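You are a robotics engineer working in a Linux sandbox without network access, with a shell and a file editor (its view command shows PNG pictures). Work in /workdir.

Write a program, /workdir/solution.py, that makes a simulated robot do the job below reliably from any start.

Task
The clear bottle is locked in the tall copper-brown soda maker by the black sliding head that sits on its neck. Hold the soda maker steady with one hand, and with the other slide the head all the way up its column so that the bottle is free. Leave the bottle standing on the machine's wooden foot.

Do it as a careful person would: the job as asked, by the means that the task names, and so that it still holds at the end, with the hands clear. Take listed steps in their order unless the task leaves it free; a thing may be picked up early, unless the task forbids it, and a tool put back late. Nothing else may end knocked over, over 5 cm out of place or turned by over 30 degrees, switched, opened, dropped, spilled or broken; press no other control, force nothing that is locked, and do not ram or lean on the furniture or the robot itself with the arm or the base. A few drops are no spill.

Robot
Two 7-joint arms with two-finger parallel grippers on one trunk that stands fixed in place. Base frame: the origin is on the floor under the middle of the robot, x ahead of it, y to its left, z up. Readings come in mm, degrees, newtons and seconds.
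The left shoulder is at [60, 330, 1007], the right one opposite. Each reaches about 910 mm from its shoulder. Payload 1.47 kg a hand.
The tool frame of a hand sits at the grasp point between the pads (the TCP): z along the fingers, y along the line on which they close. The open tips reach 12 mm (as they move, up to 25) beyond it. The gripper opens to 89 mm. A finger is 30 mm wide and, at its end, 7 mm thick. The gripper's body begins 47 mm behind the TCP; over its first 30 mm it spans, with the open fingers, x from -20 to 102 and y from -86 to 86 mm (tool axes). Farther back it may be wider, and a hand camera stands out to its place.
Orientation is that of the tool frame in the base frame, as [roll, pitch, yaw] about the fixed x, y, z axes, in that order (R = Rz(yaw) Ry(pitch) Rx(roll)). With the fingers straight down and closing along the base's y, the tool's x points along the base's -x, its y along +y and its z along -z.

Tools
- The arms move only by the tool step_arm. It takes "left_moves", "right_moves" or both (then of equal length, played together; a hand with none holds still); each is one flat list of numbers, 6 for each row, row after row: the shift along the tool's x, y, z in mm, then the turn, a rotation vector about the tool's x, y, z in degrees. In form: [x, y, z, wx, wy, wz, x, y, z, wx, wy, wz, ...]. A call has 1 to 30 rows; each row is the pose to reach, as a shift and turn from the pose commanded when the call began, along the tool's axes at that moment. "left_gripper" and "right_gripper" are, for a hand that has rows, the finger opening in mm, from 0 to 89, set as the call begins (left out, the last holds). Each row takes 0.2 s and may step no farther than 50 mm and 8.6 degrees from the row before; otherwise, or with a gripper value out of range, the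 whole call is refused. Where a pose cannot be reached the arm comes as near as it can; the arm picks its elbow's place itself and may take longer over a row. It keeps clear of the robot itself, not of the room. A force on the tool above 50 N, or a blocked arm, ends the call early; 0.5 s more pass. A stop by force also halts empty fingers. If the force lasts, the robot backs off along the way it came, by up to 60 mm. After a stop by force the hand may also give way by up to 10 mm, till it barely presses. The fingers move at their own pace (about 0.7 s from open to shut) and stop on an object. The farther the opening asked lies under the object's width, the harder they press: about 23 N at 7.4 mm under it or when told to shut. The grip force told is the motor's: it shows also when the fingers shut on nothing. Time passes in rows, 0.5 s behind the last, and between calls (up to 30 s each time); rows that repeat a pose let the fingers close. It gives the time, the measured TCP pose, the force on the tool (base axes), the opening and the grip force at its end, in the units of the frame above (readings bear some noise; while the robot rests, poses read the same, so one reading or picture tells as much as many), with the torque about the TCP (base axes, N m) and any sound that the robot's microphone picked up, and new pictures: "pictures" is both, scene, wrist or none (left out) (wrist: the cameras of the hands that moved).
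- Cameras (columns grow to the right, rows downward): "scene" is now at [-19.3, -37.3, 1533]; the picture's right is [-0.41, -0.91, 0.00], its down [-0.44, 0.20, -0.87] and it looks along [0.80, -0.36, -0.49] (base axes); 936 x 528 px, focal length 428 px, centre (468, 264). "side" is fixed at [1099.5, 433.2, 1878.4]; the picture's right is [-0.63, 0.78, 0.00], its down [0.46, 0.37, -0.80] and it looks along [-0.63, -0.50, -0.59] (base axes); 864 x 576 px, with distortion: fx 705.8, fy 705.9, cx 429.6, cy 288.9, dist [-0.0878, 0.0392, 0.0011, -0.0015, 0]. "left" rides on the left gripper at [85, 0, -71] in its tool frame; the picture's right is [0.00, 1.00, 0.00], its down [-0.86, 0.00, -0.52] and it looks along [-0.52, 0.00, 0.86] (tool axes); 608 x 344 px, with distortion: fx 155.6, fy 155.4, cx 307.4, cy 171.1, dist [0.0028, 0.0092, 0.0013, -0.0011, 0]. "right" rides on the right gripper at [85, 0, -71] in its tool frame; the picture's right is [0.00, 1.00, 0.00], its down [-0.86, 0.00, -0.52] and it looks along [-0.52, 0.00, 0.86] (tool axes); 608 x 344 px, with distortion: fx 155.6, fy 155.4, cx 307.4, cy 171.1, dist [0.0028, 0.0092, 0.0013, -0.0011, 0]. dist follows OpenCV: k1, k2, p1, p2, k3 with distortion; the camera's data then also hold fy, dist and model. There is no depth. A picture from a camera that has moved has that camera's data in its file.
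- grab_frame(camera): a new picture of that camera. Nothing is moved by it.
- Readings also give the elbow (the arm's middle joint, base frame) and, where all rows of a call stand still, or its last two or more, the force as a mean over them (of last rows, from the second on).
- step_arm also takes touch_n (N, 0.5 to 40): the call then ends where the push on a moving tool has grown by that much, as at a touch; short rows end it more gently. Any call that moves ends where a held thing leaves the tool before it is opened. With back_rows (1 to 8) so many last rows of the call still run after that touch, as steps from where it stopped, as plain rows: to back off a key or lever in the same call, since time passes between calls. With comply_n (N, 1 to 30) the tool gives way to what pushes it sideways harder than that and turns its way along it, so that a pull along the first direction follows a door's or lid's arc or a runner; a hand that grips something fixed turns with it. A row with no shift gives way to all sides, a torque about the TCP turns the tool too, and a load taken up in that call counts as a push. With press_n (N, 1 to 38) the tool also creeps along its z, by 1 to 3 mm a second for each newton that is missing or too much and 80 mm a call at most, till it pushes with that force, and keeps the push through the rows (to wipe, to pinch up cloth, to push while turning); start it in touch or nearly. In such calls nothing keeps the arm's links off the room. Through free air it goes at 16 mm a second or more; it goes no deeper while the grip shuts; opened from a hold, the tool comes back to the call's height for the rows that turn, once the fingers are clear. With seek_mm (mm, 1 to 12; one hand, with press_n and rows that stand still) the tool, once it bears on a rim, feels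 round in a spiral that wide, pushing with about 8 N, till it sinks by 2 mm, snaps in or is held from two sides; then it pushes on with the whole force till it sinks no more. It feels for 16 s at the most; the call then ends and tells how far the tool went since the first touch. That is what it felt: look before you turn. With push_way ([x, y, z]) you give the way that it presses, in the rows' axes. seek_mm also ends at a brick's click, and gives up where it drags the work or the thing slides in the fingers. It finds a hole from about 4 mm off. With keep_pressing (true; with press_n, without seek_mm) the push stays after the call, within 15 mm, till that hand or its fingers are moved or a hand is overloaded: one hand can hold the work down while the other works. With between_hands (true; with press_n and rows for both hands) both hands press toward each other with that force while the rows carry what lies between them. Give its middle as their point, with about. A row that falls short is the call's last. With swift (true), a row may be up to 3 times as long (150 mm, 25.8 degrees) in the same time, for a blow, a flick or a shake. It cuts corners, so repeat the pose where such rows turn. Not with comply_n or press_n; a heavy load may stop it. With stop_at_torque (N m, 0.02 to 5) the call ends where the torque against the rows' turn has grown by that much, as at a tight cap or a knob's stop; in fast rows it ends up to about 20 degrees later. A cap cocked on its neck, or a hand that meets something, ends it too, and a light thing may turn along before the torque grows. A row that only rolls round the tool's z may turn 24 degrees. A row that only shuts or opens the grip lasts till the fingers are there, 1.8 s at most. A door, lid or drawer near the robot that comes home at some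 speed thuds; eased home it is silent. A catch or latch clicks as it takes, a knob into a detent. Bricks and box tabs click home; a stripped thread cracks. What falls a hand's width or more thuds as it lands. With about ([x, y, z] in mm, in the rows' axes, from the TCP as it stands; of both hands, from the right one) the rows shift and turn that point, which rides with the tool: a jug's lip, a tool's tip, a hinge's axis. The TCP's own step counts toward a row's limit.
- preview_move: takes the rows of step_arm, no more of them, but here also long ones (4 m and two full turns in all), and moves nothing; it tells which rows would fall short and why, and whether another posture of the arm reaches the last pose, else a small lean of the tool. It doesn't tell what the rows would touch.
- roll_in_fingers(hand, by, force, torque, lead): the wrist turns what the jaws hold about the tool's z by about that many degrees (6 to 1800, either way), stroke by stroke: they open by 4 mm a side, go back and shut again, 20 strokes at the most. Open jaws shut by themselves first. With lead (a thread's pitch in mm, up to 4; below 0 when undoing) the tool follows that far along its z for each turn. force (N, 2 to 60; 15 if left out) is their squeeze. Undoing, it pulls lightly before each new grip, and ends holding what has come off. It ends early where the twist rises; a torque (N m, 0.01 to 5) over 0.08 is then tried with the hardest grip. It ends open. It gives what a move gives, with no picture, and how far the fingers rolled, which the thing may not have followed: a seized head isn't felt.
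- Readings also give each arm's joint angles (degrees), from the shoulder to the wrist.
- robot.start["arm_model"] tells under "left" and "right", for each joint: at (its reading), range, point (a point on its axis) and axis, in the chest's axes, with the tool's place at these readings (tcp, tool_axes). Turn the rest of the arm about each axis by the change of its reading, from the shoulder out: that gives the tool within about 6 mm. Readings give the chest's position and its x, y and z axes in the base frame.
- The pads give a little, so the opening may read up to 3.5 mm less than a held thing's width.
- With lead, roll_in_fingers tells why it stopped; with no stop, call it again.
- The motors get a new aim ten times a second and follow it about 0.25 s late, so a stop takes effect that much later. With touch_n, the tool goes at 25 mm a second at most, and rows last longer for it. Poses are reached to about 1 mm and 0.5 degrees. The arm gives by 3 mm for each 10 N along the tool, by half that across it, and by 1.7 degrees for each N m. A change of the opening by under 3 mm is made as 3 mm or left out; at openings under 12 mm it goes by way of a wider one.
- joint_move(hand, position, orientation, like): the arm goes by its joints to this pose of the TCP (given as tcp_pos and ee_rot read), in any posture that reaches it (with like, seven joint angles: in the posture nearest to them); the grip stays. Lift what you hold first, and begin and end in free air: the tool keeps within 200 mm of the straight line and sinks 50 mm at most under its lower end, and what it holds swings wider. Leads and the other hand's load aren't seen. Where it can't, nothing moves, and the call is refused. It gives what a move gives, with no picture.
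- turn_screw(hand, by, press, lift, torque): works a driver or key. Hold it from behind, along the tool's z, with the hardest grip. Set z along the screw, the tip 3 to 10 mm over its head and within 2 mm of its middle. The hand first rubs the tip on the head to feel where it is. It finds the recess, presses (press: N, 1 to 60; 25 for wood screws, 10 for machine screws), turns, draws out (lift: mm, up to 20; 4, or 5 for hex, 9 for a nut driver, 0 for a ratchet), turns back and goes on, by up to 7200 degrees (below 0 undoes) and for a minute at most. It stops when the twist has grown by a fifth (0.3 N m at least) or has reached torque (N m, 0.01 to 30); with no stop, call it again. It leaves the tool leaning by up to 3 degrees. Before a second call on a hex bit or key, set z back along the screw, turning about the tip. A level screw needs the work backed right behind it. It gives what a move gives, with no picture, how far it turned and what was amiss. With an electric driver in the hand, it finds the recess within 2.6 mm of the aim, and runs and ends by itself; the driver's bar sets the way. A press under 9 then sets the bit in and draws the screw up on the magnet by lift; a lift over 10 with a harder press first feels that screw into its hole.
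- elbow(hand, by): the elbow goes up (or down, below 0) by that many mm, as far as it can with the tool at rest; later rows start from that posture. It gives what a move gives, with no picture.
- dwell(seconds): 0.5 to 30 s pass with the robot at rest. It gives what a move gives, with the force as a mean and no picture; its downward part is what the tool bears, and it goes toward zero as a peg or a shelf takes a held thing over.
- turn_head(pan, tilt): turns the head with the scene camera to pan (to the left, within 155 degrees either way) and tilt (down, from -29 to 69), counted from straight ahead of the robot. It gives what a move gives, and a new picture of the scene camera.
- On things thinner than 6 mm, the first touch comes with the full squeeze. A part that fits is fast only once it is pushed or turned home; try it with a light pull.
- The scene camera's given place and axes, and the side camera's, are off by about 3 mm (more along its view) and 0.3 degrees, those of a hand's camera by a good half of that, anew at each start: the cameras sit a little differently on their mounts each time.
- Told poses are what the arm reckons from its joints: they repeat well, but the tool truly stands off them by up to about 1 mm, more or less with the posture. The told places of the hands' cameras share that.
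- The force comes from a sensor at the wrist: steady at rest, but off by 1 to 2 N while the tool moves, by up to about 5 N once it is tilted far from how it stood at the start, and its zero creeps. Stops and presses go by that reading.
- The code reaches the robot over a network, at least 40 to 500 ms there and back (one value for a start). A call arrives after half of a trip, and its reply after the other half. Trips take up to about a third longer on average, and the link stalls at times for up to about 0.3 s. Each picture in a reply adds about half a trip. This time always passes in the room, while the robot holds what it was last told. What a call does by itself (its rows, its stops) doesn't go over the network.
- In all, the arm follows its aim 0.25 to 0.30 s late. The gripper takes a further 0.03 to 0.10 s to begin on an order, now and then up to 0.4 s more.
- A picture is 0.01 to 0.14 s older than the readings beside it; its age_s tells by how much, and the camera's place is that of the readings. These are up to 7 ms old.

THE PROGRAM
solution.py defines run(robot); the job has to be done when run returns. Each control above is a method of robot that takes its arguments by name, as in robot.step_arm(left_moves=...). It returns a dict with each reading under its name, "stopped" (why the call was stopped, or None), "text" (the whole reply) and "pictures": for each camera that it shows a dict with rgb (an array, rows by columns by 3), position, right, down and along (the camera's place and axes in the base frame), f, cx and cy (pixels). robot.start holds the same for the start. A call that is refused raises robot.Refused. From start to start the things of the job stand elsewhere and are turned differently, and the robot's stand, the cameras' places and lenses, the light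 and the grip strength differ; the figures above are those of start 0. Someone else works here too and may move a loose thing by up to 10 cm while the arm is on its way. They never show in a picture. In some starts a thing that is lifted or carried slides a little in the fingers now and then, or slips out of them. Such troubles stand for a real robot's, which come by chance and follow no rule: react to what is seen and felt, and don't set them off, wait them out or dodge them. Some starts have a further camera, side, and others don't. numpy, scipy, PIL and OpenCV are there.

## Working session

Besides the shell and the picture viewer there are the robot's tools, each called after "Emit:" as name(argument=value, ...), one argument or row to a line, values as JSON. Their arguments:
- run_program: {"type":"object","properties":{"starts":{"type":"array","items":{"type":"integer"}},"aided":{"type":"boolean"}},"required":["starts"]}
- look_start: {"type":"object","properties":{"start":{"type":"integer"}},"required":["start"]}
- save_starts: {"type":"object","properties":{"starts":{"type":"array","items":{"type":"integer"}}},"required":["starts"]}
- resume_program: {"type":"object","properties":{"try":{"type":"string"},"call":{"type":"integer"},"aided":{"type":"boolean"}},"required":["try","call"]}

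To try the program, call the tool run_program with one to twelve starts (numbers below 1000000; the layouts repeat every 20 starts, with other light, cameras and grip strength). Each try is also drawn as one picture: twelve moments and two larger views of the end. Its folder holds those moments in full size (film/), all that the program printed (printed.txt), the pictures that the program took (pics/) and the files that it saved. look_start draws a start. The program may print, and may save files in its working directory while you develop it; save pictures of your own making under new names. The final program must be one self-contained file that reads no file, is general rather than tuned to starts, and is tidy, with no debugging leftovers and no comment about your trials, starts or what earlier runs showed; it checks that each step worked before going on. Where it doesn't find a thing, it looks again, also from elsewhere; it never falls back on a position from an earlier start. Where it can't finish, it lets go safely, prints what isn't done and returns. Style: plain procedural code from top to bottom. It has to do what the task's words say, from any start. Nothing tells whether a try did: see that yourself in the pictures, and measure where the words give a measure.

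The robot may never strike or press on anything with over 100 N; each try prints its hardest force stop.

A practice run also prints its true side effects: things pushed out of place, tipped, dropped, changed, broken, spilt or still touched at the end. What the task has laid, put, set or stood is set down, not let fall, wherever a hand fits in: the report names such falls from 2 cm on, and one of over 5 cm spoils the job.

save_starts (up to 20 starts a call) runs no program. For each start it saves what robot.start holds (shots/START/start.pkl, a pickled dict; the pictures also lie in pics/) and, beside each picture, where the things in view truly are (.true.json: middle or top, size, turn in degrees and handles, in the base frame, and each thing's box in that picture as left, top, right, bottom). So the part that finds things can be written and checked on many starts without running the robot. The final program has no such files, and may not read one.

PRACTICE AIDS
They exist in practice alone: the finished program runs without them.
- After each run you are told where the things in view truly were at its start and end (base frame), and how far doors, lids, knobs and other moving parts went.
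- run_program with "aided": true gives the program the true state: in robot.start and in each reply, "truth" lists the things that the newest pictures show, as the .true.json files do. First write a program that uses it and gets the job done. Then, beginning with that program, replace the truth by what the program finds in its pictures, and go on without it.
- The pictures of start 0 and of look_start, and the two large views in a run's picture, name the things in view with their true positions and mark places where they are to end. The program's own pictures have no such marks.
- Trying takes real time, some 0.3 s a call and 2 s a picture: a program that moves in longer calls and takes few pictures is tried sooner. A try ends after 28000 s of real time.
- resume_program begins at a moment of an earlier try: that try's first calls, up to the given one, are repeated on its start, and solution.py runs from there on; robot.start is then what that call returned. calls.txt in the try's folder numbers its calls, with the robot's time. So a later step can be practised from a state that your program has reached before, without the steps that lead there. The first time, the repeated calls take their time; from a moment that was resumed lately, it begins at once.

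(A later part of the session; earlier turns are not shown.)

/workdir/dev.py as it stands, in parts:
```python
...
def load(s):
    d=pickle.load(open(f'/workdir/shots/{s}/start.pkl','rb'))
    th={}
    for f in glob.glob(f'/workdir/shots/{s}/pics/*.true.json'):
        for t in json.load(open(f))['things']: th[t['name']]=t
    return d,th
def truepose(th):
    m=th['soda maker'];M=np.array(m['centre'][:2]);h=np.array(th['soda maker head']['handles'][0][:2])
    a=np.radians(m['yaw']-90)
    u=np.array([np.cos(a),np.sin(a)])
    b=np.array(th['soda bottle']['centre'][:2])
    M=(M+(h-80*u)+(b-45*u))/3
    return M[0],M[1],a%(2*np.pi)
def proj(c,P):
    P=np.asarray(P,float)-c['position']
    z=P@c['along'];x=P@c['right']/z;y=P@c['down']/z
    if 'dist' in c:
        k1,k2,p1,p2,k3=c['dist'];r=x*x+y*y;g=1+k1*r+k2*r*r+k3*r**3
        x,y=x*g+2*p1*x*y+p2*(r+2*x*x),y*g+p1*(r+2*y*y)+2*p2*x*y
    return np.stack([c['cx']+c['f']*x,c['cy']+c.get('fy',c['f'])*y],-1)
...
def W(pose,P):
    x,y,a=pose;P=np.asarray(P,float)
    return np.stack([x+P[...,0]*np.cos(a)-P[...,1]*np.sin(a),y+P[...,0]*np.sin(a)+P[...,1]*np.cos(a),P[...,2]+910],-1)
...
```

```bash
cd /workdir && ls && cat parts/a_head.py && cat parts/b_arm.py
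```

```text
ballov.py
crop.py
dev.py
handov.py
kin.py
ov.py
ov2.py
parts
pics
plantest.py
probe.py
reach.py
room.py
runs
shots
showlog.py
solution.py
start0
summ.py
"""Free the bottle in the soda maker: one hand grips the column, the other slides the head up by its tab.

Lengths are in mm. A place of the machine is (x, y, z, facing, rise): the middle of its foot's underside,
the direction from the column to the tab (radians), and how far the head stands above its locked height.
"""
import cv2
import numpy as np
from scipy.ndimage import map_coordinates
from scipy.spatial.transform import Rotation

# The machine in its own axes: u forward, v to the side, w up from the counter.
FOOT = (-100.0, 100.0, 60.0, 0.0, 16.0)        # boxes: u from, u to, half width, w from, w to
HEAD = (-24.0, 70.0, 20.0, 242.0, 273.0)
TAB = (70.0, 90.0, 30.0, 254.0, 262.0)
COLUMN = (-58.0, 34.0, 16.0, 450.0)            # upright cylinders: u, radius, w from, w to
COLLAR = (45.0, 25.0, 220.0, 242.0)
BUTTON = (25.0, 12.0, 273.0, 284.0)
BOTTLE = (45.0, 40.0, 16.0, 140.0)
TOP = 468.0
TRAVEL = 152.0

# The kitchen, as far as the arms have to keep off it.
COUNTER = 910.0
KEEP_OUT = (((480, -2000, 0), (2000, 2000, COUNTER + 110)),        # the counter and low things on it
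            ((715, -2000, 0), (2000, 2000, COUNTER + 185)),        # appliances toward the wall
            ((560, -2000, 0), (2000, -520, COUNTER + 185)),        # bottles near the corner
            ((750, -2000, 1470), (2000, 2000, 3000)),              # wall cupboards
            ((850, 300, 0), (2000, 2000, 3000)),                   # the tap
            ((1060, -2000, 0), (2000, 2000, 3000)),                # the wall
            ((-2000, -2000, 0), (2000, -850, COUNTER + 350)),      # the side counter
            ((-2000, -2000, 0), (-400, 2000, 3000)),               # what stands behind the robot
            ((-200, -500, 0), (200, 500, 760)),                    # the robot's own table, mast and head
            ((-110, -40, 0), (-10, 40, 1500)),
            ((-150, -120, 1460), (30, 120, 1650)))

# The grips.
HOLD_HEIGHT = 208.0       # beside the bottle's neck, under the head
HOLD_TILT = np.radians(12.0)
HOLD_SHORT = 6.0          # the grasp point stays this far before the column's axis
HOLD_STANDOFF = 140.0
TAB_OPENING = 24.0
TAB_STANDOFF = 110.0
TIP = 25.0                # nearly shut fingers reach this far beyond the grasp point
TIP_GAP = 4.0             # left between the finger tips and the head's face

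OTHER = {"left": "right", "right": "left"}
UP = np.array([0.0, 0.0, 1.0])


class Unfinished(Exception):
    """The job cannot go on; the text says what is missing."""


def unit(v):
    return v / np.linalg.norm(v, axis=-1, keepdims=True)


def level(angle):
    return np.array([np.cos(angle), np.sin(angle), 0.0])


def machine_axes(place):
    return np.column_stack([level(place[3]), level(place[3] + np.pi / 2), UP])


def to_base(place, points):
    return np.asarray(points, float) @ machine_axes(place).T + place[:3]


def to_machine(place, points):
    return (np.asarray(points, float) - place[:3]) @ machine_axes(place)


def tool_pose(reading, hand):
    turn = Rotation.from_euler("xyz", reading[hand + "_ee_rot"], degrees=True).as_matrix()
    return np.array(reading[hand + "_tcp_pos"], float), turn


def joints(reading, hand):
    return np.radians(reading[hand + "_joint angles"])


# ---------------------------------------------------------------- the arms' kinematics

def arm_model(start, hand):
    model = start["arm_model"][hand]
    origin, axes = np.array(start["chest position"]), np.array(start["chest axes"])
    return {"at": np.radians(model["at"]), "range": np.radians(model["range"]),
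            "point": np.array(model["point"]) @ axes + origin, "axis": unit(np.array(model["axis"]) @ axes),
            "tcp": np.array(model["tcp"]) @ axes + origin,
            "tool": Rotation.from_matrix((np.array(model["tool_axes"]) @ axes).T).as_matrix()}


def forward(arm, q):
    """For postures q (n x 7): the tool's place and axes, and each joint's point and axis."""
    turn, shift, points, axes = np.tile(np.eye(3), (len(q), 1, 1)), np.zeros((len(q), 3)), [], []
    for i in range(7):
        points.append(turn @ arm["point"][i] + shift)
        axes.append(turn @ arm["axis"][i])
        cross = np.cross(np.eye(3), arm["axis"][i])
        angle = (q[:, i] - arm["at"][i])[:, None, None]
        turn = turn @ (np.eye(3) + np.sin(angle) * cross + (1 - np.cos(angle)) * (cross @ cross))
        shift = points[-1] - turn @ arm["point"][i]
    return turn @ arm["tcp"] + shift, turn @ arm["tool"], np.stack(points, 1), np.stack(axes, 1)


def inverse(arm, position, turn, q, steps=25):
    """Bring each of the postures q to the tool pose; also tells which ones got there."""
    low, high = arm["range"][:, 0] + 0.08, arm["range"][:, 1] - 0.08
    for _ in range(steps):
        tcp, tool, points, axes = forward(arm, q)
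        error = np.hstack([position - tcp, 200 * Rotation.from_matrix(turn @ tool.transpose(0, 2, 1)).as_rotvec()])
        reached = np.linalg.norm(error, axis=1) < 0.5
        if reached.all():
            break
        slope = np.concatenate([np.cross(axes, tcp[:, None] - points), 200 * axes], axis=2)
        step = (slope @ np.linalg.solve(slope.transpose(0, 2, 1) @ slope + 60 * np.eye(6), error[..., None]))[..., 0]
        q = np.clip(q + step / np.maximum(1, np.abs(step).max(1, keepdims=True) / 0.5), low, high)
    return q, reached


def arm_balls(arm, q):
    """Balls that enclose the arm and its hand: centres (n x m x 3) and radii (m)."""
    tcp, tool, point, axis = forward(arm, q)
    mirror = np.sign((arm["point"][3] - arm["point"][4]) @ arm["axis"][4])
    up_arm, fork = mirror * axis[:, 4], mirror * axis[:, 5]
    balls = [(point[:, 1] + share * (point[:, 2] - point[:, 1]), 65) for share in (0.3, 0.6, 0.9)]
    balls += [(point[:, 3] + aside * axis[:, 3], 70) for aside in (-55, 55)]
    balls += [(point[:, 4] + back * up_arm, 55) for back in (130, 190, 250, 310)]
    balls += [(point[:, 4] + back * up_arm + 48 * fork, 44) for back in (0, 50, 100)]
    balls += [(point[:, 4], 46)]
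    hand = [(0, 0, -250, 42), (0, 0, -200, 40), (0, 0, -155, 39), (0, 18, -115, 34), (0, -18, -115, 34),
            (0, 27, -70, 28), (0, -27, -70, 28), (0, 70, -62, 15), (0, -70, -62, 15), (88, 0, -80, 24),
            (0, 48, -25, 16), (0, -48, -25, 16), (0, 48, 5, 16), (0, -48, 5, 16)]
    balls += [(tcp + tool @ np.array(ball[:3], float), ball[3]) for ball in hand]
    return np.stack([ball[0] for ball in balls], 1), np.array([ball[1] for ball in balls], float)


def box_distance(points, low, high):
    out = np.maximum(np.asarray(low) - points, points - np.asarray(high))
    return np.linalg.norm(np.maximum(out, 0), axis=-1) + np.minimum(out.max(-1), 0)


def room_gap(balls):
    centres, radii = balls
    return np.min([(box_distance(centres, low, high) - radii).min(-1) for low, high in KEEP_OUT], axis=0)


def machine_gap(balls, place):
    centres, radii = balls
    return (box_distance(to_machine(place, centres), (-95, -40, 0), (90, 40, TOP)) - radii).min(-1)


def arm_gap(balls, others):
    """For each posture of one arm, its distance from all the given postures of the other."""
    centres, radii = balls
    other_centres, other_radii = others[0].reshape(-1, 3), np.tile(others[1], len(others[0]))
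    apart = np.linalg.norm(centres[:, :, None] - other_centres, axis=-1)
    return (apart - radii[:, None] - other_radii).min((1, 2))


# ---------------------------------------------------------------- choosing the grips

def hold_pose(place, slant, back=0.0):
    """The hand at the column, coming from `slant` off the machine's front, camera on top."""
    z = -np.cos(HOLD_TILT) * level(place[3] + slant) - np.sin(HOLD_TILT) * UP
    x = unit(UP - z * z[2])
    return to_base(place, (COLUMN[0], 0, HOLD_HEIGHT)) - (HOLD_SHORT + back) * z, np.column_stack([x, np.cross(z, x), z])


def tab_pose(place, slant, roll, back=0.0):
    """The hand at the tab, one finger over it and one under it, camera to the side given by `roll`."""
    z = -level(place[3] + slant)
    y = roll * UP
    tips = (HEAD[1] + TIP_GAP + 15 * abs(np.sin(slant)), 0, (TAB[3] + TAB[4]) / 2 + place[4])
    return to_base(place, tips) - (TIP + back) * z, np.column_stack([np.cross(y, z), y, z])


def lack(value, wanted):
    return np.maximum(0, 1 - value / wanted) ** 2


def rate_postures(arm, poses, now):
    """Postures that lead through the poses, the best first: (cost, posture at each pose)."""
    seeds = np.random.default_rng(0).uniform(arm["range"][:, 0], arm["range"][:, 1], (150, 7))
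    seeds[:100] = now + (seeds[:100] - now) * np.linspace(0, 1, 100)[:, None]
    q, reached = inverse(arm, *poses[0], seeds, steps=45)
    course = q[reached][:, None]
    for pose in poses[1:]:
        if not len(course):
            return []
        q, reached = inverse(arm, *pose, course[:, -1])
        course = np.concatenate([course, q[:, None]], 1)[reached]
    if not len(course):
        return []
    flat = course.reshape(-1, 7)
    gap = room_gap(arm_balls(arm, flat)).reshape(len(course), -1).min(1)
    points = forward(arm, flat)[2].reshape(len(course), -1, 7, 3)
    stretch = np.linalg.norm(points[:, :, 4] - points[:, :, 1], axis=-1).max(1)
    full = np.linalg.norm(np.diff(arm["point"][[1, 3, 4]], axis=0), axis=1).sum()
    margin = np.minimum(course - arm["range"][:, 0], arm["range"][:, 1] - course).min((1, 2))
    elbow = (points[:, :, 3, 2] - (points[:, :, 1, 2] + points[:, :, 4, 2]) / 2).min(1)
    cost = (3 * lack(gap, 25) + 6 * lack(full - stretch, 50) + 5 * lack(margin, 0.5) + lack(elbow, 120)
            + 0.06 * ((course[:, -1] - now) ** 2).sum(1) + 0.5 * (np.diff(course, axis=1) ** 2).sum((1, 2)))
    return [(cost[i], course[i]) for i in np.argsort(cost) if gap[i] > -8][:4]


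def choose_grips(arms, reading, place, holder=None):
    """Which hand holds and which lifts, from what direction, in what posture; the best first."""
    plans = []
    for hand in [holder] if holder else ["left", "right"]:
        side, lifter = (1 if hand == "right" else -1), OTHER[hand]
        holds, lifts = [], []
        for degrees, price in ((70, 2.0), (75, 0.9), (82, 0.3), (90, 0.0), (100, 0.0), (112, 0.1), (125, 0.2)):
            slant = side * np.radians(degrees)
            poses = [hold_pose(place, slant, back) for back in (0, HOLD_STANDOFF / 2, HOLD_STANDOFF)]
            holds += [(cost + price, slant, course)
                      for cost, course in rate_postures(arms[hand], poses, joints(reading, hand))]
        if not holds:
            continue
        risen = np.r_[place[:4], TRAVEL + 10]
        for degrees in (0, -12, 12, -24, 24, -36, 36):
            for roll in (1, -1):
                slant = np.radians(degrees)
                poses = [tab_pose(risen, slant, roll, TAB_STANDOFF), tab_pose(risen, slant, roll),
                         tab_pose(place, slant, roll), tab_pose(place, slant, roll, TAB_STANDOFF)]
                lifts += [(cost + (degrees / 20) ** 2, slant, roll, course)
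                          for cost, course in rate_postures(arms[lifter], poses, joints(reading, lifter))]
        for hold in sorted(holds, key=lambda item: item[0])[:8]:
            for lift in sorted(lifts, key=lambda item: item[0])[:20]:
                gap = arm_gap(arm_balls(arms[lifter], lift[3]), arm_balls(arms[hand], hold[2][[0, -1]])).min()
                if gap > 0:
                    plans.append({"cost": hold[0] + lift[0] + 3 * lack(gap, 70), "holder": hand, "lifter": lifter,
                                  "hold_slant": hold[1], "tab_slant": lift[1], "roll": lift[2],
                                  hand: hold[2][-1], lifter: lift[3][-1]})
    return sorted(plans, key=lambda plan: plan["cost"])


def find_way(arms, reading, hand, goal, place):
    """Postures that lead the arm to the goal posture clear of the room, the machine and the other arm."""
    arm, now = arms[hand], joints(reading, hand)
    others = arm_balls(arms[OTHER[hand]], joints(reading, OTHER[hand])[None])

    def gaps(q):
        balls = arm_balls(arm, q)
        return np.stack([room_gap(balls), machine_gap(balls, place), arm_gap(balls, others)], 1)

    wanted, at_ends = np.array([50.0, 120.0, 70.0]), gaps(np.array([now, goal]))
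    share = np.linspace(0, 1, 25)[:, None]
    needed = np.minimum(wanted, np.minimum(at_ends[0] - 4 + 150 * share, at_ends[1] - 4 + 150 * (1 - share)))
    rng = np.random.default_rng(0)
    for spread in np.linspace(0, 1.2, 500):
        bend = spread * rng.normal(size=(2, 7))
        way = now + share * (goal - now) + np.sin(np.pi * share) * (bend[0] + 0.5 * bend[1] * np.cos(np.pi * share))
        inside = (way[1:-1] > arm["range"][:, 0] + 0.05).all() and (way[1:-1] < arm["range"][:, 1] - 0.05).all()
        if inside and (gaps(way) >= needed).all():
            return way
    return None
```

```bash
cd /workdir && cat parts/d_aided.py && cat dev.py && cat plantest.py && cat solution.py | tail -90
```

```text
import pickle
LOG=[]
def truth_place(r):
    th={t['name']:t for t in r['truth']}
    m=th['soda maker'];a=np.radians(m['yaw']-90)
    return np.array([m['centre'][0],m['centre'][1],910,a%(2*np.pi),152-th['soda maker head']['now']])
def show(tag,r):
    LOG.append((tag,r))
    if tag!='end': return
    print(tag,'t',r['clock'],r['stopped'],[l for l in r['text'].split('\n') if 'sound' in l or 'short' in l])
    for h in OTHER: print('   ',h,r[h+'_tcp_pos'],r[h+'_ee_rot'],'F',r[h+'_contact_force'],'M',r[h+'_moment'],'w',r[h+'_gripper_width'],r[h+'_finger_force'],r[h+'_joint angles'])
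    for t in r.get('truth',[]):
        if 'soda' in t['name']: print('      ',t['name'],t['centre'],t.get('yaw'),t.get('tilt'),t.get('now'),end='')
    print()
def rows_to(r,hand,position,turn,step=25.0):
    p,R=tool_pose(r,hand)
    shift=R.T@(position-p);spin=Rotation.from_matrix(R.T@turn).as_rotvec(degrees=True)
    n=int(min(30,max(1,np.ceil(np.linalg.norm(shift)/step),np.ceil(np.linalg.norm(spin)/5))))
    return (np.arange(1,n+1)[:,None]/n*np.r_[shift,spin]).ravel().tolist()
def go(robot,r,hand,pose,step=25.0,gripper=None,**kw):
    kw[hand+'_moves']=rows_to(r,hand,*pose,step)
    if gripper is not None: kw[hand+'_gripper']=gripper
    return robot.step_arm(**kw)
def travel(robot,arms,r,hand,goal,place):
    way=find_way(arms,r,hand,goal,place)
    n=int(np.ceil(np.degrees(np.abs(np.diff(way,axis=0)).max(1).sum())/45))
    for k in np.round(np.linspace(0,len(way)-1,n+1)).astype(int)[1:]:
        p,R,_,_=forward(arms[hand],way[k][None])
        r=robot.joint_move(hand=hand,position=p[0].tolist(),orientation=Rotation.from_matrix(R[0]).as_euler('xyz',degrees=True).tolist(),like=np.degrees(way[k]).tolist())
        print('hop',hand,np.degrees(way[k]).round(),r[hand+'_joint angles'],r['clock'],r['stopped'])
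    return r
def run(robot):
    r=robot.start;arms={h:arm_model(r,h) for h in OTHER};place=truth_place(r)
    r=robot.turn_head(pan=float(np.degrees(np.arctan2(place[1],place[0]))),tilt=30);LOG.append(('head',r))
    plan=choose_grips(arms,r,place)[0];print(plan)
    H,L=plan['holder'],plan['lifter']
    try:
        r=travel(robot,arms,r,H,plan[H],place)
        r=travel(robot,arms,r,L,plan[L],place)
        r=robot.step_arm(left_moves=[0]*6,right_moves=[0]*6,pictures='both',**{L+'_gripper':TAB_OPENING});show('standoff',r)
        place=truth_place(r)
        r=go(robot,r,H,hold_pose(place,plan['hold_slant'],60),pictures='both');show('hold60',r)
        r=go(robot,r,H,hold_pose(place,plan['hold_slant']),5,touch_n=6);show('hold0',r)
        r=robot.step_arm(pictures='both',**{H+'_moves':[0]*6,H+'_gripper':0});show('gripped',r)
        r=go(robot,r,L,tab_pose(place,plan['tab_slant'],plan['roll'],35),pictures='both');show('tab35',r)
        r=go(robot,r,L,tab_pose(place,plan['tab_slant'],plan['roll']),4,touch_n=6);show('tab0',r)
        r=robot.step_arm(pictures='both',**{L+'_moves':[0]*6,L+'_gripper':0});show('pinched',r)
        R=tool_pose(r,H)[1];A=machine_axes(place)
        row=np.r_[R.T@(-10*UP+3*A[:,0]),R.T@A[:,1]*1.5]
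        r=robot.step_arm(**{H+'_moves':np.r_[np.outer([.2,.4,.6,.8,1,1,1],row).ravel()].tolist()});show('preload',r)
        for dz in (10,10,20,50,50):
            up=tool_pose(r,L)[1].T@UP
            n=max(2,dz//5)
            r=robot.step_arm(pictures='scene' if dz==50 else 'none',**{L+'_moves':sum([list(up*dz*k/n)+[0,0,0] for k in range(1,n+1)],[])});show('lift%d'%dz,r)
        r=robot.step_arm(pictures='both',touch_n=8,**{L+'_moves':sum([list(up*1.5*k)+[0,0,0] for k in range(1,21)],[])});show('top',r)
        r=robot.step_arm(**{L+'_moves':sum([list(-up*2*min(k,5))+[0,0,0] for k in range(1,8)],[])});show('relax',r)
        r=robot.step_arm(**{L+'_moves':[0]*6,L+'_gripper':45});show('open',r)
        r=robot.step_arm(**{L+'_moves':sum([[0,0,-10*k,0,0,0] for k in range(1,11)],[])});show('back',r)
        r=robot.step_arm(**{H+'_moves':np.r_[np.outer([.2,.4,.6,.8,1,1,1],-row).ravel()].tolist()});show('unload',r)
        r=robot.step_arm(**{H+'_moves':[0]*6,H+'_gripper':89});show('open',r)
        r=robot.step_arm(**{H+'_moves':sum([[0,0,-10*k,0,0,0] for k in range(1,14)],[])});show('back',r)
        r=robot.step_arm(left_moves=[0]*6,right_moves=[0]*6,pictures='both');show('end',r)
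    finally:
        pickle.dump(LOG,open('log.pkl','wb'))
import json,pickle,glob
import numpy as np, cv2
def load(s):
    d=pickle.load(open(f'/workdir/shots/{s}/start.pkl','rb'))
    th={}
    for f in glob.glob(f'/workdir/shots/{s}/pics/*.true.json'):
        for t in json.load(open(f))['things']: th[t['name']]=t
    return d,th
def truepose(th):
    m=th['soda maker'];M=np.array(m['centre'][:2]);h=np.array(th['soda maker head']['handles'][0][:2])
    a=np.radians(m['yaw']-90)
    u=np.array([np.cos(a),np.sin(a)])
    b=np.array(th['soda bottle']['centre'][:2])
    M=(M+(h-80*u)+(b-45*u))/3
    return M[0],M[1],a%(2*np.pi)
def proj(c,P):
    P=np.asarray(P,float)-c['position']
    z=P@c['along'];x=P@c['right']/z;y=P@c['down']/z
    if 'dist' in c:
        k1,k2,p1,p2,k3=c['dist'];r=x*x+y*y;g=1+k1*r+k2*r*r+k3*r**3
        x,y=x*g+2*p1*x*y+p2*(r+2*x*x),y*g+p1*(r+2*y*y)+2*p2*x*y
    return np.stack([c['cx']+c['f']*x,c['cy']+c.get('fy',c['f'])*y],-1)
def ray(c,px):
    K=np.array([[c['f'],0,c['cx']],[0,c.get('fy',c['f']),c['cy']],[0,0,1]])
    x,y=cv2.undistortPoints(np.array([[px]],float),K,np.array(c.get('dist',np.zeros(5)),float))[0,0]
    d=x*c['right']+y*c['down']+c['along'];return d/np.linalg.norm(d)
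def onz(c,px,z):
    d=ray(c,px);return c['position']+d*(z-c['position'][2])/d[2]
def tri(obs):
    A=np.zeros((3,3));b=np.zeros(3)
    for c,px in obs:
        d=ray(c,px);N=np.eye(3)-np.outer(d,d);A+=N;b+=N@c['position']
    return np.linalg.solve(A,b)
def W(pose,P):
    x,y,a=pose;P=np.asarray(P,float)
    return np.stack([x+P[...,0]*np.cos(a)-P[...,1]*np.sin(a),y+P[...,0]*np.sin(a)+P[...,1]*np.cos(a),P[...,2]+910],-1)
def box(u0,u1,v,z0,z1):
    L=[]
    for z in (z0,z1): L.append([(u0,-v,z),(u1,-v,z),(u1,v,z),(u0,v,z),(u0,-v,z)])
    for a in (u0,u1):
        for b in (-v,v): L.append([(a,b,z0),(a,b,z1)])
    return L
def circ(u,r,z):
    t=np.linspace(0,2*np.pi,40);return [np.stack([u+r*np.cos(t),r*np.sin(t),z+0*t],-1)]
import time,sys
from dev import *
exec(open('parts/a_head.py').read()+open('parts/b_arm.py').read())
np.set_printoptions(linewidth=200,suppress=True)
for s in map(int,sys.argv[1:]) if sys.argv[1:] else range(20):
    d,th=load(s);p=truepose(th);place=np.array([p[0],p[1],910,p[2],0])
    arms={h:arm_model(d,h) for h in OTHER}
    t=time.time();P=choose_grips(arms,d,place);t1=time.time()-t
    if not P: print(s,'none');continue
    b=P[0];r=dict(d);o=[]
    for h in (b['holder'],b['lifter']):
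        w=find_way(arms,r,h,b[h],place);r[h+'_joint angles']=np.degrees(b[h])
        o.append(None if w is None else round(np.degrees(np.abs(np.diff(w,axis=0)).max(1).sum())))
    print(s,round(np.degrees(p[2])),b['holder'],'cost %.1f'%b['cost'],np.degrees([b['hold_slant'],b['tab_slant']]).round(),b['roll'],np.degrees(b[b['holder']]).round(),np.degrees(b[b['lifter']]).round(),o,'%.1f %.1f'%(t1,time.time()-t))
    if not len(course):
        return []
    flat = course.reshape(-1, 7)
    gap = room_gap(arm_balls(arm, flat)).reshape(len(course), -1).min(1)
    points = forward(arm, flat)[2].reshape(len(course), -1, 7, 3)
    stretch = np.linalg.norm(points[:, :, 4] - points[:, :, 1], axis=-1).max(1)
    full = np.linalg.norm(np.diff(arm["point"][[1, 3, 4]], axis=0), axis=1).sum()
    margin = np.minimum(course - arm["range"][:, 0], arm["range"][:, 1] - course).min((1, 2))
    elbow = (points[:, :, 3, 2] - (points[:, :, 1, 2] + points[:, :, 4, 2]) / 2).min(1)
    cost = (3 * lack(gap, 25) + 6 * lack(full - stretch, 50) + 5 * lack(margin, 0.5) + lack(elbow, 120)
            + 0.06 * ((course[:, -1] - now) ** 2).sum(1) + 0.5 * (np.diff(course, axis=1) ** 2).sum((1, 2)))
    return [(cost[i], course[i]) for i in np.argsort(cost) if gap[i] > -8][:4]


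def choose_grips(arms, reading, place, holder=None):
    """Which hand holds and which lifts, from what direction, in what posture; the best first."""
    plans = []
    for hand in [holder] if holder else ["left", "right"]:
        side, lifter = (1 if hand == "right" else -1), OTHER[hand]
        holds, lifts = [], []
        for degrees, price in ((70, 2.0), (75, 0.9), (82, 0.3), (90, 0.0), (100, 0.0), (112, 0.1), (125, 0.2)):
            slant = side * np.radians(degrees)
            poses = [hold_pose(place, slant, back) for back in (0, HOLD_STANDOFF / 2, HOLD_STANDOFF)]
            holds += [(cost + price, slant, course)
                      for cost, course in rate_postures(arms[hand], poses, joints(reading, hand))]
        if not holds:
            continue
        risen = np.r_[place[:4], TRAVEL + 10]
        for degrees in (0, -12, 12, -24, 24, -36, 36):
            for roll in (1, -1):
                slant = np.radians(degrees)
                poses = [tab_pose(risen, slant, roll, TAB_STANDOFF), tab_pose(risen, slant, roll),
                         tab_pose(place, slant, roll), tab_pose(place, slant, roll, TAB_STANDOFF)]
                lifts += [(cost + (degrees / 20) ** 2, slant, roll, course)
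                          for cost, course in rate_postures(arms[lifter], poses, joints(reading, lifter))]
        for hold in sorted(holds, key=lambda item: item[0])[:8]:
            for lift in sorted(lifts, key=lambda item: item[0])[:20]:
                gap = arm_gap(arm_balls(arms[lifter], lift[3]), arm_balls(arms[hand], hold[2][[0, -1]])).min()
                if gap > 0:
                    plans.append({"cost": hold[0] + lift[0] + 3 * lack(gap, 70), "holder": hand, "lifter": lifter,
                                  "hold_slant": hold[1], "tab_slant": lift[1], "roll": lift[2],
                                  hand: hold[2][-1], lifter: lift[3][-1]})
    return sorted(plans, key=lambda plan: plan["cost"])


def find_way(arms, reading, hand, goal, place):
    """Postures that lead the arm to the goal posture clear of the room, the machine and the other arm."""
    arm, now = arms[hand], joints(reading, hand)
    others = arm_balls(arms[OTHER[hand]], joints(reading, OTHER[hand])[None])

    def gaps(q):
        balls = arm_balls(arm, q)
        return np.stack([room_gap(balls), machine_gap(balls, place), arm_gap(balls, others)], 1)

    wanted, at_ends = np.array([50.0, 120.0, 70.0]), gaps(np.array([now, goal]))
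    share = np.linspace(0, 1, 25)[:, None]
    needed = np.minimum(wanted, np.minimum(at_ends[0] - 4 + 150 * share, at_ends[1] - 4 + 150 * (1 - share)))
    rng = np.random.default_rng(0)
    for spread in np.linspace(0, 1.2, 500):
        bend = spread * rng.normal(size=(2, 7))
        way = now + share * (goal - now) + np.sin(np.pi * share) * (bend[0] + 0.5 * bend[1] * np.cos(np.pi * share))
        inside = (way[1:-1] > arm["range"][:, 0] + 0.05).all() and (way[1:-1] < arm["range"][:, 1] - 0.05).all()
        if inside and (gaps(way) >= needed).all():
            return way
    return None


def truth_place(r):
    th={t['name']:t for t in r['truth']}
    m=th['soda maker'];a=np.radians(m['yaw']-90)
    return np.array([m['centre'][0],m['centre'][1],910,a%(2*np.pi),152-th['soda maker head']['now']])
def run(robot):
    np.set_printoptions(linewidth=200,suppress=True)
    r=robot.start;arms={h:arm_model(r,h) for h in OTHER};place=truth_place(r)
    plan=choose_grips(arms,r,place)[0]
    for hand in plan['holder'],plan['lifter']:
        arm=arms[hand]
        way=find_way(arms,r,hand,plan[hand],place)
        way=np.array([np.interp(np.linspace(0,24,49),np.arange(25),way[:,j]) for j in range(7)]).T
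        P,R,pts,_=forward(arm,way)
        q=way[:1];sim=[q[0]]
        for k in range(1,49): q,_=inverse(arm,P[k],R[k],q);sim.append(q[0])
        sim=np.array(sim);spts=forward(arm,sim)[2]
        for a in (0,16,32):
            p0,R0=tool_pose(r,hand)
            rows=[np.r_[R0.T@(P[k]-p0),Rotation.from_matrix(R0.T@R[k]).as_rotvec(degrees=True)] for k in range(a+1,a+17)]
            try: r=robot.step_arm(**{hand+'_moves':np.ravel(rows).tolist()})
            except robot.Refused as e: print(e);return
            k=a+16
            print(hand,np.degrees(way[k]).round(),np.degrees(sim[k]).round(),np.round(r[hand+'_joint angles']),'elbow off',np.linalg.norm(pts[k,3]-r[hand+'_elbow']).round(),np.linalg.norm(spts[k,3]-r[hand+'_elbow']).round(),'tcp off',np.linalg.norm(P[k]-r[hand+'_tcp_pos']).round(),r['clock'],r['stopped'],[l for l in r['text'].split('\n') if 'short' in l])
```

```bash
cd /workdir && cat ov2.py && cat > /tmp/mos.py <<'E'
import pickle,cv2,numpy as np
out=[]
for f in ['runs/003_start14','runs/004_start3','runs/004_start17','runs/004_start5']:
    L=dict(pickle.load(open(f+'/log.pkl','rb')))
    print(f,{k:list(v['pictures']) for k,v in L.items()})
    r=L['standoff']
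    out.append(np.hstack([r['pictures'][c]['rgb'] for c in('left','right')]))
cv2.imwrite('pics/mos.png',np.vstack(out)[...,::-1])
E
python /tmp/mos.py
```

```text
from dev import *
import sys
L=box(-100,100,60,0,16)+circ(-58,34,16)+circ(-58,34,450)+circ(-58,34,300)+circ(-58,2,468)+box(-24,70,20,242,273)+box(70,90,30,253,263)+circ(25,12,284)+circ(45,25,220)+circ(45,40,16)+circ(45,40,140)
ims=[]
for run,tag,cn in [('003_start14','standoff','right'),('003_start14','standoff','left'),('004_start5','standoff','left'),('004_start5','standoff','right'),('004_start17','hold60','right'),('004_start3','tab35','left')]:
    r=dict(pickle.load(open(f'runs/{run}/log.pkl','rb')))[tag];c=r['pictures'][cn]
    th={t['name']:t for t in r['truth']};p=truepose(th)
    k=2.4;x0=110;x1=500
    im=cv2.resize(c['rgb'][:300,x0:x1],None,fx=k,fy=k,interpolation=cv2.INTER_CUBIC)
    for l in L:
        q=((proj(c,W(p,l))-[x0,0])*k-.5)
        cv2.polylines(im,[np.round(q*16).astype(np.int32)],False,(0,255,255),1,cv2.LINE_AA,4)
    ims.append(im)
cv2.imwrite('pics/ov.png',np.vstack([np.hstack(ims[i:i+2]) for i in (0,2,4)])[...,::-1])
runs/003_start14 {'head': ['scene'], 'standoff': ['scene', 'right', 'left'], 'hold60': ['scene', 'right'], 'hold0': [], 'gripped': ['scene', 'right'], 'tab35': ['scene', 'left'], 'tab0': [], 'pinched': ['scene', 'left'], 'lift5': [], 'lift10': [], 'lift25': [], 'lift50': ['scene'], 'top': ['scene', 'left'], 'open': [], 'back': [], 'end': ['scene', 'right', 'left']}
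runs/004_start3 {'head': ['scene'], 'standoff': ['scene', 'right', 'left'], 'hold60': ['scene', 'right'], 'hold0': [], 'gripped': ['scene', 'right'], 'tab35': ['scene', 'left'], 'tab0': [], 'pinched': ['scene', 'left'], 'preload': [], 'lift10': [], 'lift20': [], 'lift50': ['scene'], 'top': ['scene', 'left'], 'relax': [], 'open': [], 'back': [], 'unload': [], 'end': ['scene', 'right', 'left']}
runs/004_start17 {'head': ['scene'], 'standoff': ['scene', 'right', 'left'], 'hold60': ['scene', 'right'], 'hold0': [], 'gripped': ['scene', 'right'], 'tab35': ['scene', 'left'], 'tab0': [], 'pinched': ['scene', 'left'], 'preload': [], 'lift10': [], 'lift20': [], 'lift50': ['scene'], 'top': ['scene', 'left'], 'relax': [], 'open': [], 'back': [], 'unload': [], 'end': ['scene', 'right', 'left']}
runs/004_start5 {'head': ['scene'], 'standoff': ['scene', 'right', 'left'], 'hold60': ['scene', 'left'], 'hold0': [], 'gripped': ['scene', 'left'], 'tab35': ['scene', 'right'], 'tab0': [], 'pinched': ['scene', 'right'], 'preload': [], 'lift10': [], 'lift20': [], 'lift50': ['scene'], 'top': ['scene', 'right'], 'relax': [], 'open': [], 'back': [], 'unload': [], 'end': ['scene', 'right', 'left']}
```

View /workdir/pics/mos.png

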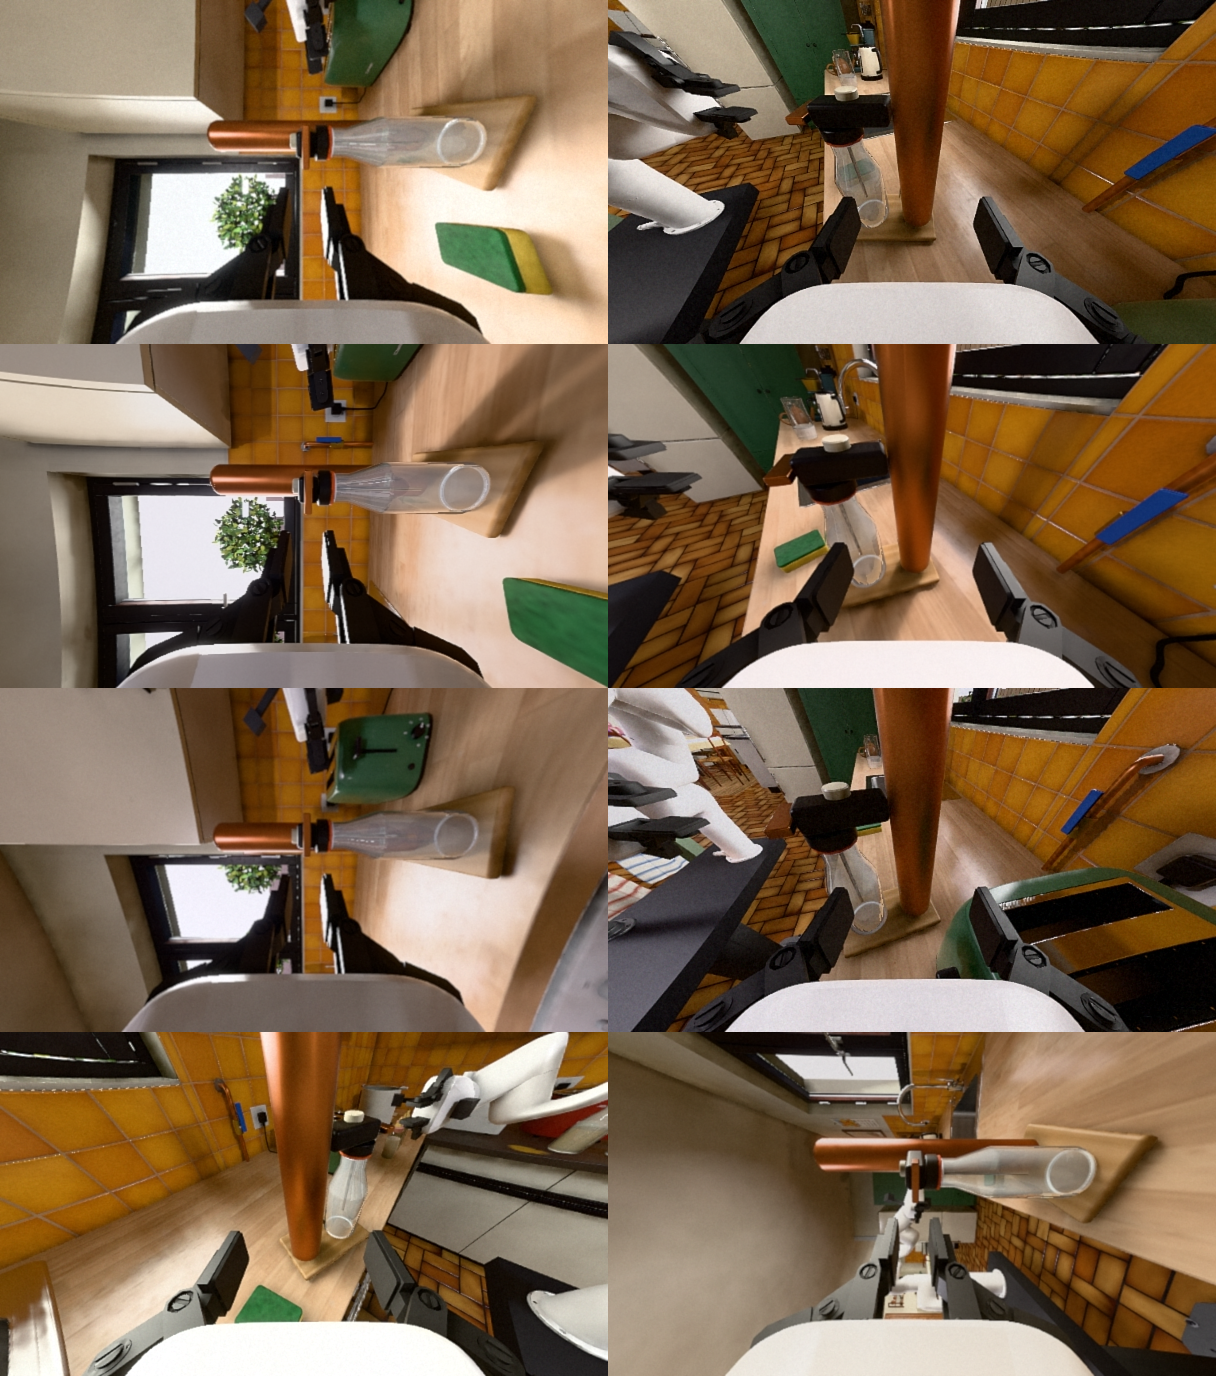

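View /workdir/start0/pics/000_scene.png

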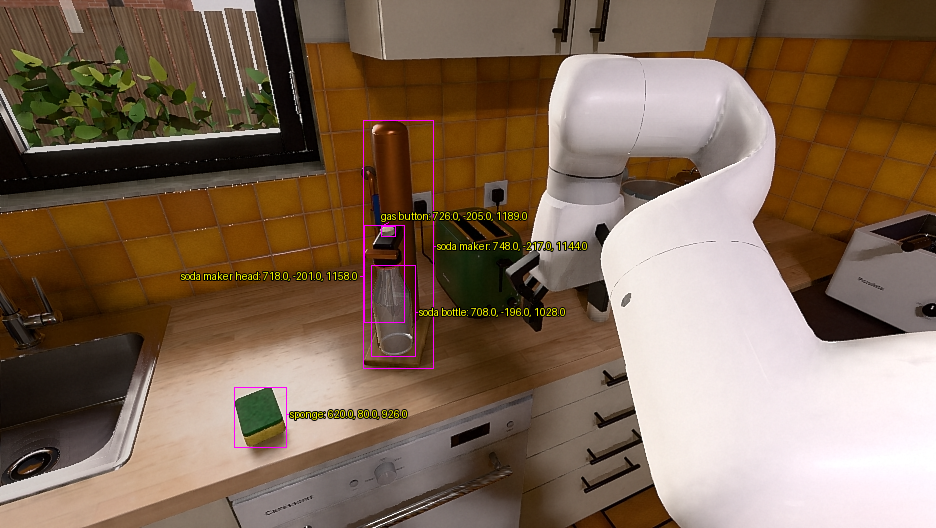

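```bash
cd /workdir && cat > /tmp/z.py <<'E'
import pickle,cv2,numpy as np,sys
sys.path.insert(0,'/workdir')
from dev import *
ims=[]
for run,tag,cn in [('003_start14','hold60','right'),('003_start14','tab35','left'),('004_start17','hold60','right'),('004_start3','hold60','right'),('004_start5','tab35','right'),('004_start5','hold60','left')]:
    r=dict(pickle.load(open(f'runs/{run}/log.pkl','rb')))[tag];c=r['pictures'][cn]
    th={t['name']:t for t in r['truth']};p=truepose(th)
    x,y=proj(c,W(p,[30,0,250])).astype(int)
    x0=max(0,x-100);y0=max(0,y-80)
    im=c['rgb'][y0:y0+160,x0:x0+200].astype(np.float32)/255
    im=(im**0.6*255).astype(np.uint8)
    ims.append(cv2.resize(im,None,fx=3,fy=3,interpolation=cv2.INTER_CUBIC))
cv2.imwrite('pics/z.png',np.vstack([np.hstack(ims[i:i+3]) for i in (0,3)])[...,::-1])
print({k:(v if k!='rgb' else v.shape) for k,v in c.items()})
print(r['truth'])
E
python /tmp/z.py
```

```text
{'position': array([ 580.2,   80.4, 1230.6]), 'right': array([-0.8102, -0.5861, -0.    ]), 'down': array([-0.4015,  0.5551, -0.7285]), 'along': array([ 0.427 , -0.5902, -0.685 ]), 'f': 155.6, 'cx': 307.4, 'cy': 171.1, 'fy': 155.4, 'dist': array([ 0.0028,  0.0092,  0.0013, -0.0011,  0.    ]), 'model': 'radial', 'age_s': 0.019, 'rgb': (344, 608, 3)}
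[{'name': 'soda maker', 'centre': [630.0, -68.0, 1144.0], 'size': [120.0, 200.0, 468.0], 'yaw': -19.0, 'tilt': 0, 'foot_top_z': [910.0, 1378.0]}, {'name': 'soda maker head', 'centre': [619.0, -100.0, 1158.0], 'handles': [[604.0, -144.0, 1168.0]], 'moves': 'slides', 'axis': [0.0, 0.0, -1.0], 'now': 152.0, 'shut_open': [0.0, 155.0]}, {'name': 'soda bottle', 'centre': [615.0, -111.0, 1028.0], 'size': [80.0, 78.0, 204.0], 'yaw': 70.0, 'tilt': 0, 'foot_top_z': [926.0, 1130.0]}, {'name': 'gas button', 'centre': [622.0, -92.0, 1189.0], 'handles': [[622.0, -92.0, 1194.0]], 'moves': 'slides', 'axis': [0.0, 0.0, -1.0], 'now': -0.0, 'shut_open': [0.0, 6.0]}, {'name': 'sponge', 'centre': [620.0, 130.0, 926.0], 'corners': [[659.0, 167.0, 913.0], [571.0, 152.0, 913.0], [581.0, 93.0, 913.0], [669.0, 108.0, 927.0]], 'top_z': 942.0}, {'name': 'toaster cancel button', 'centre': [725.0, -380.0, 948.0], 'handles': [[724.0, -380.0, 948.0]], 'moves': 'slides', 'axis': [1.0, 0.0, 0.0], 'now': -0.0, 'shut_open': [0.0, 2.0]}, {'name': 'toaster browning dial', 'centre': [722.0, -440.0, 948.0], 'handles': [[721.0, -440.0, 948.0]], 'moves': 'turns', 'axis': [1.0, 0.0, 0.0], 'pivot': [728.0, -440.0, 948.0], 'now': 100.0, 'shut_open': [0.0, 250.0]}, {'name': 'toaster lever', 'centre': [831.0, -410.0, 1036.0], 'handles': [[712.0, -410.0, 1073.0]], 'moves': 'slides', 'axis': [0.0, 0.0, -1.0], 'now': -0.0, 'shut_open': [0.0, 76.0]}, {'name': 'dishwasher power button', 'centre': [532.0, 0.0, 771.0], 'handles': [[530.0, 0.0, 771.0]], 'moves': 'slides', 'axis': [1.0, 0.0, 0.0], 'now': -0.0, 'shut_open': [0.0, 2.0]}, {'name': 'toaster', 'centre': [862.0, -410.0, 1005.0], 'size': [170.0, 270.0, 190.0], 'yaw': -90.0, 'tilt': 0, 'foot_top_z': [910.0, 1100.0]}, {'name': 'dishwasher program dial', 'centre': [523.0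, -60.0, 777.0], 'handles': [[520.0, -60.0, 777.0]], 'moves': 'turns', 'axis': [1.0, 0.0, 0.0], 'pivot': [534.0, -60.0, 777.0], 'now': 0.0, 'shut_open': [0.0, 240.0]}, {'name': 'dishwasher start button', 'centre': [532.0, -340.0, 771.0], 'handles': [[530.0, -340.0, 771.0]], 'moves': 'slides', 'axis': [1.0, 0.0, 0.0], 'now': -0.0, 'shut_open': [0.0, 2.0]}, {'name': 'baby bottle', 'centre': [630.0, -630.0, 992.0], 'size': [54.0, 54.0, 164.0], 'yaw': -90.0, 'tilt': 0, 'foot_top_z': [910.0, 1074.0]}]
```

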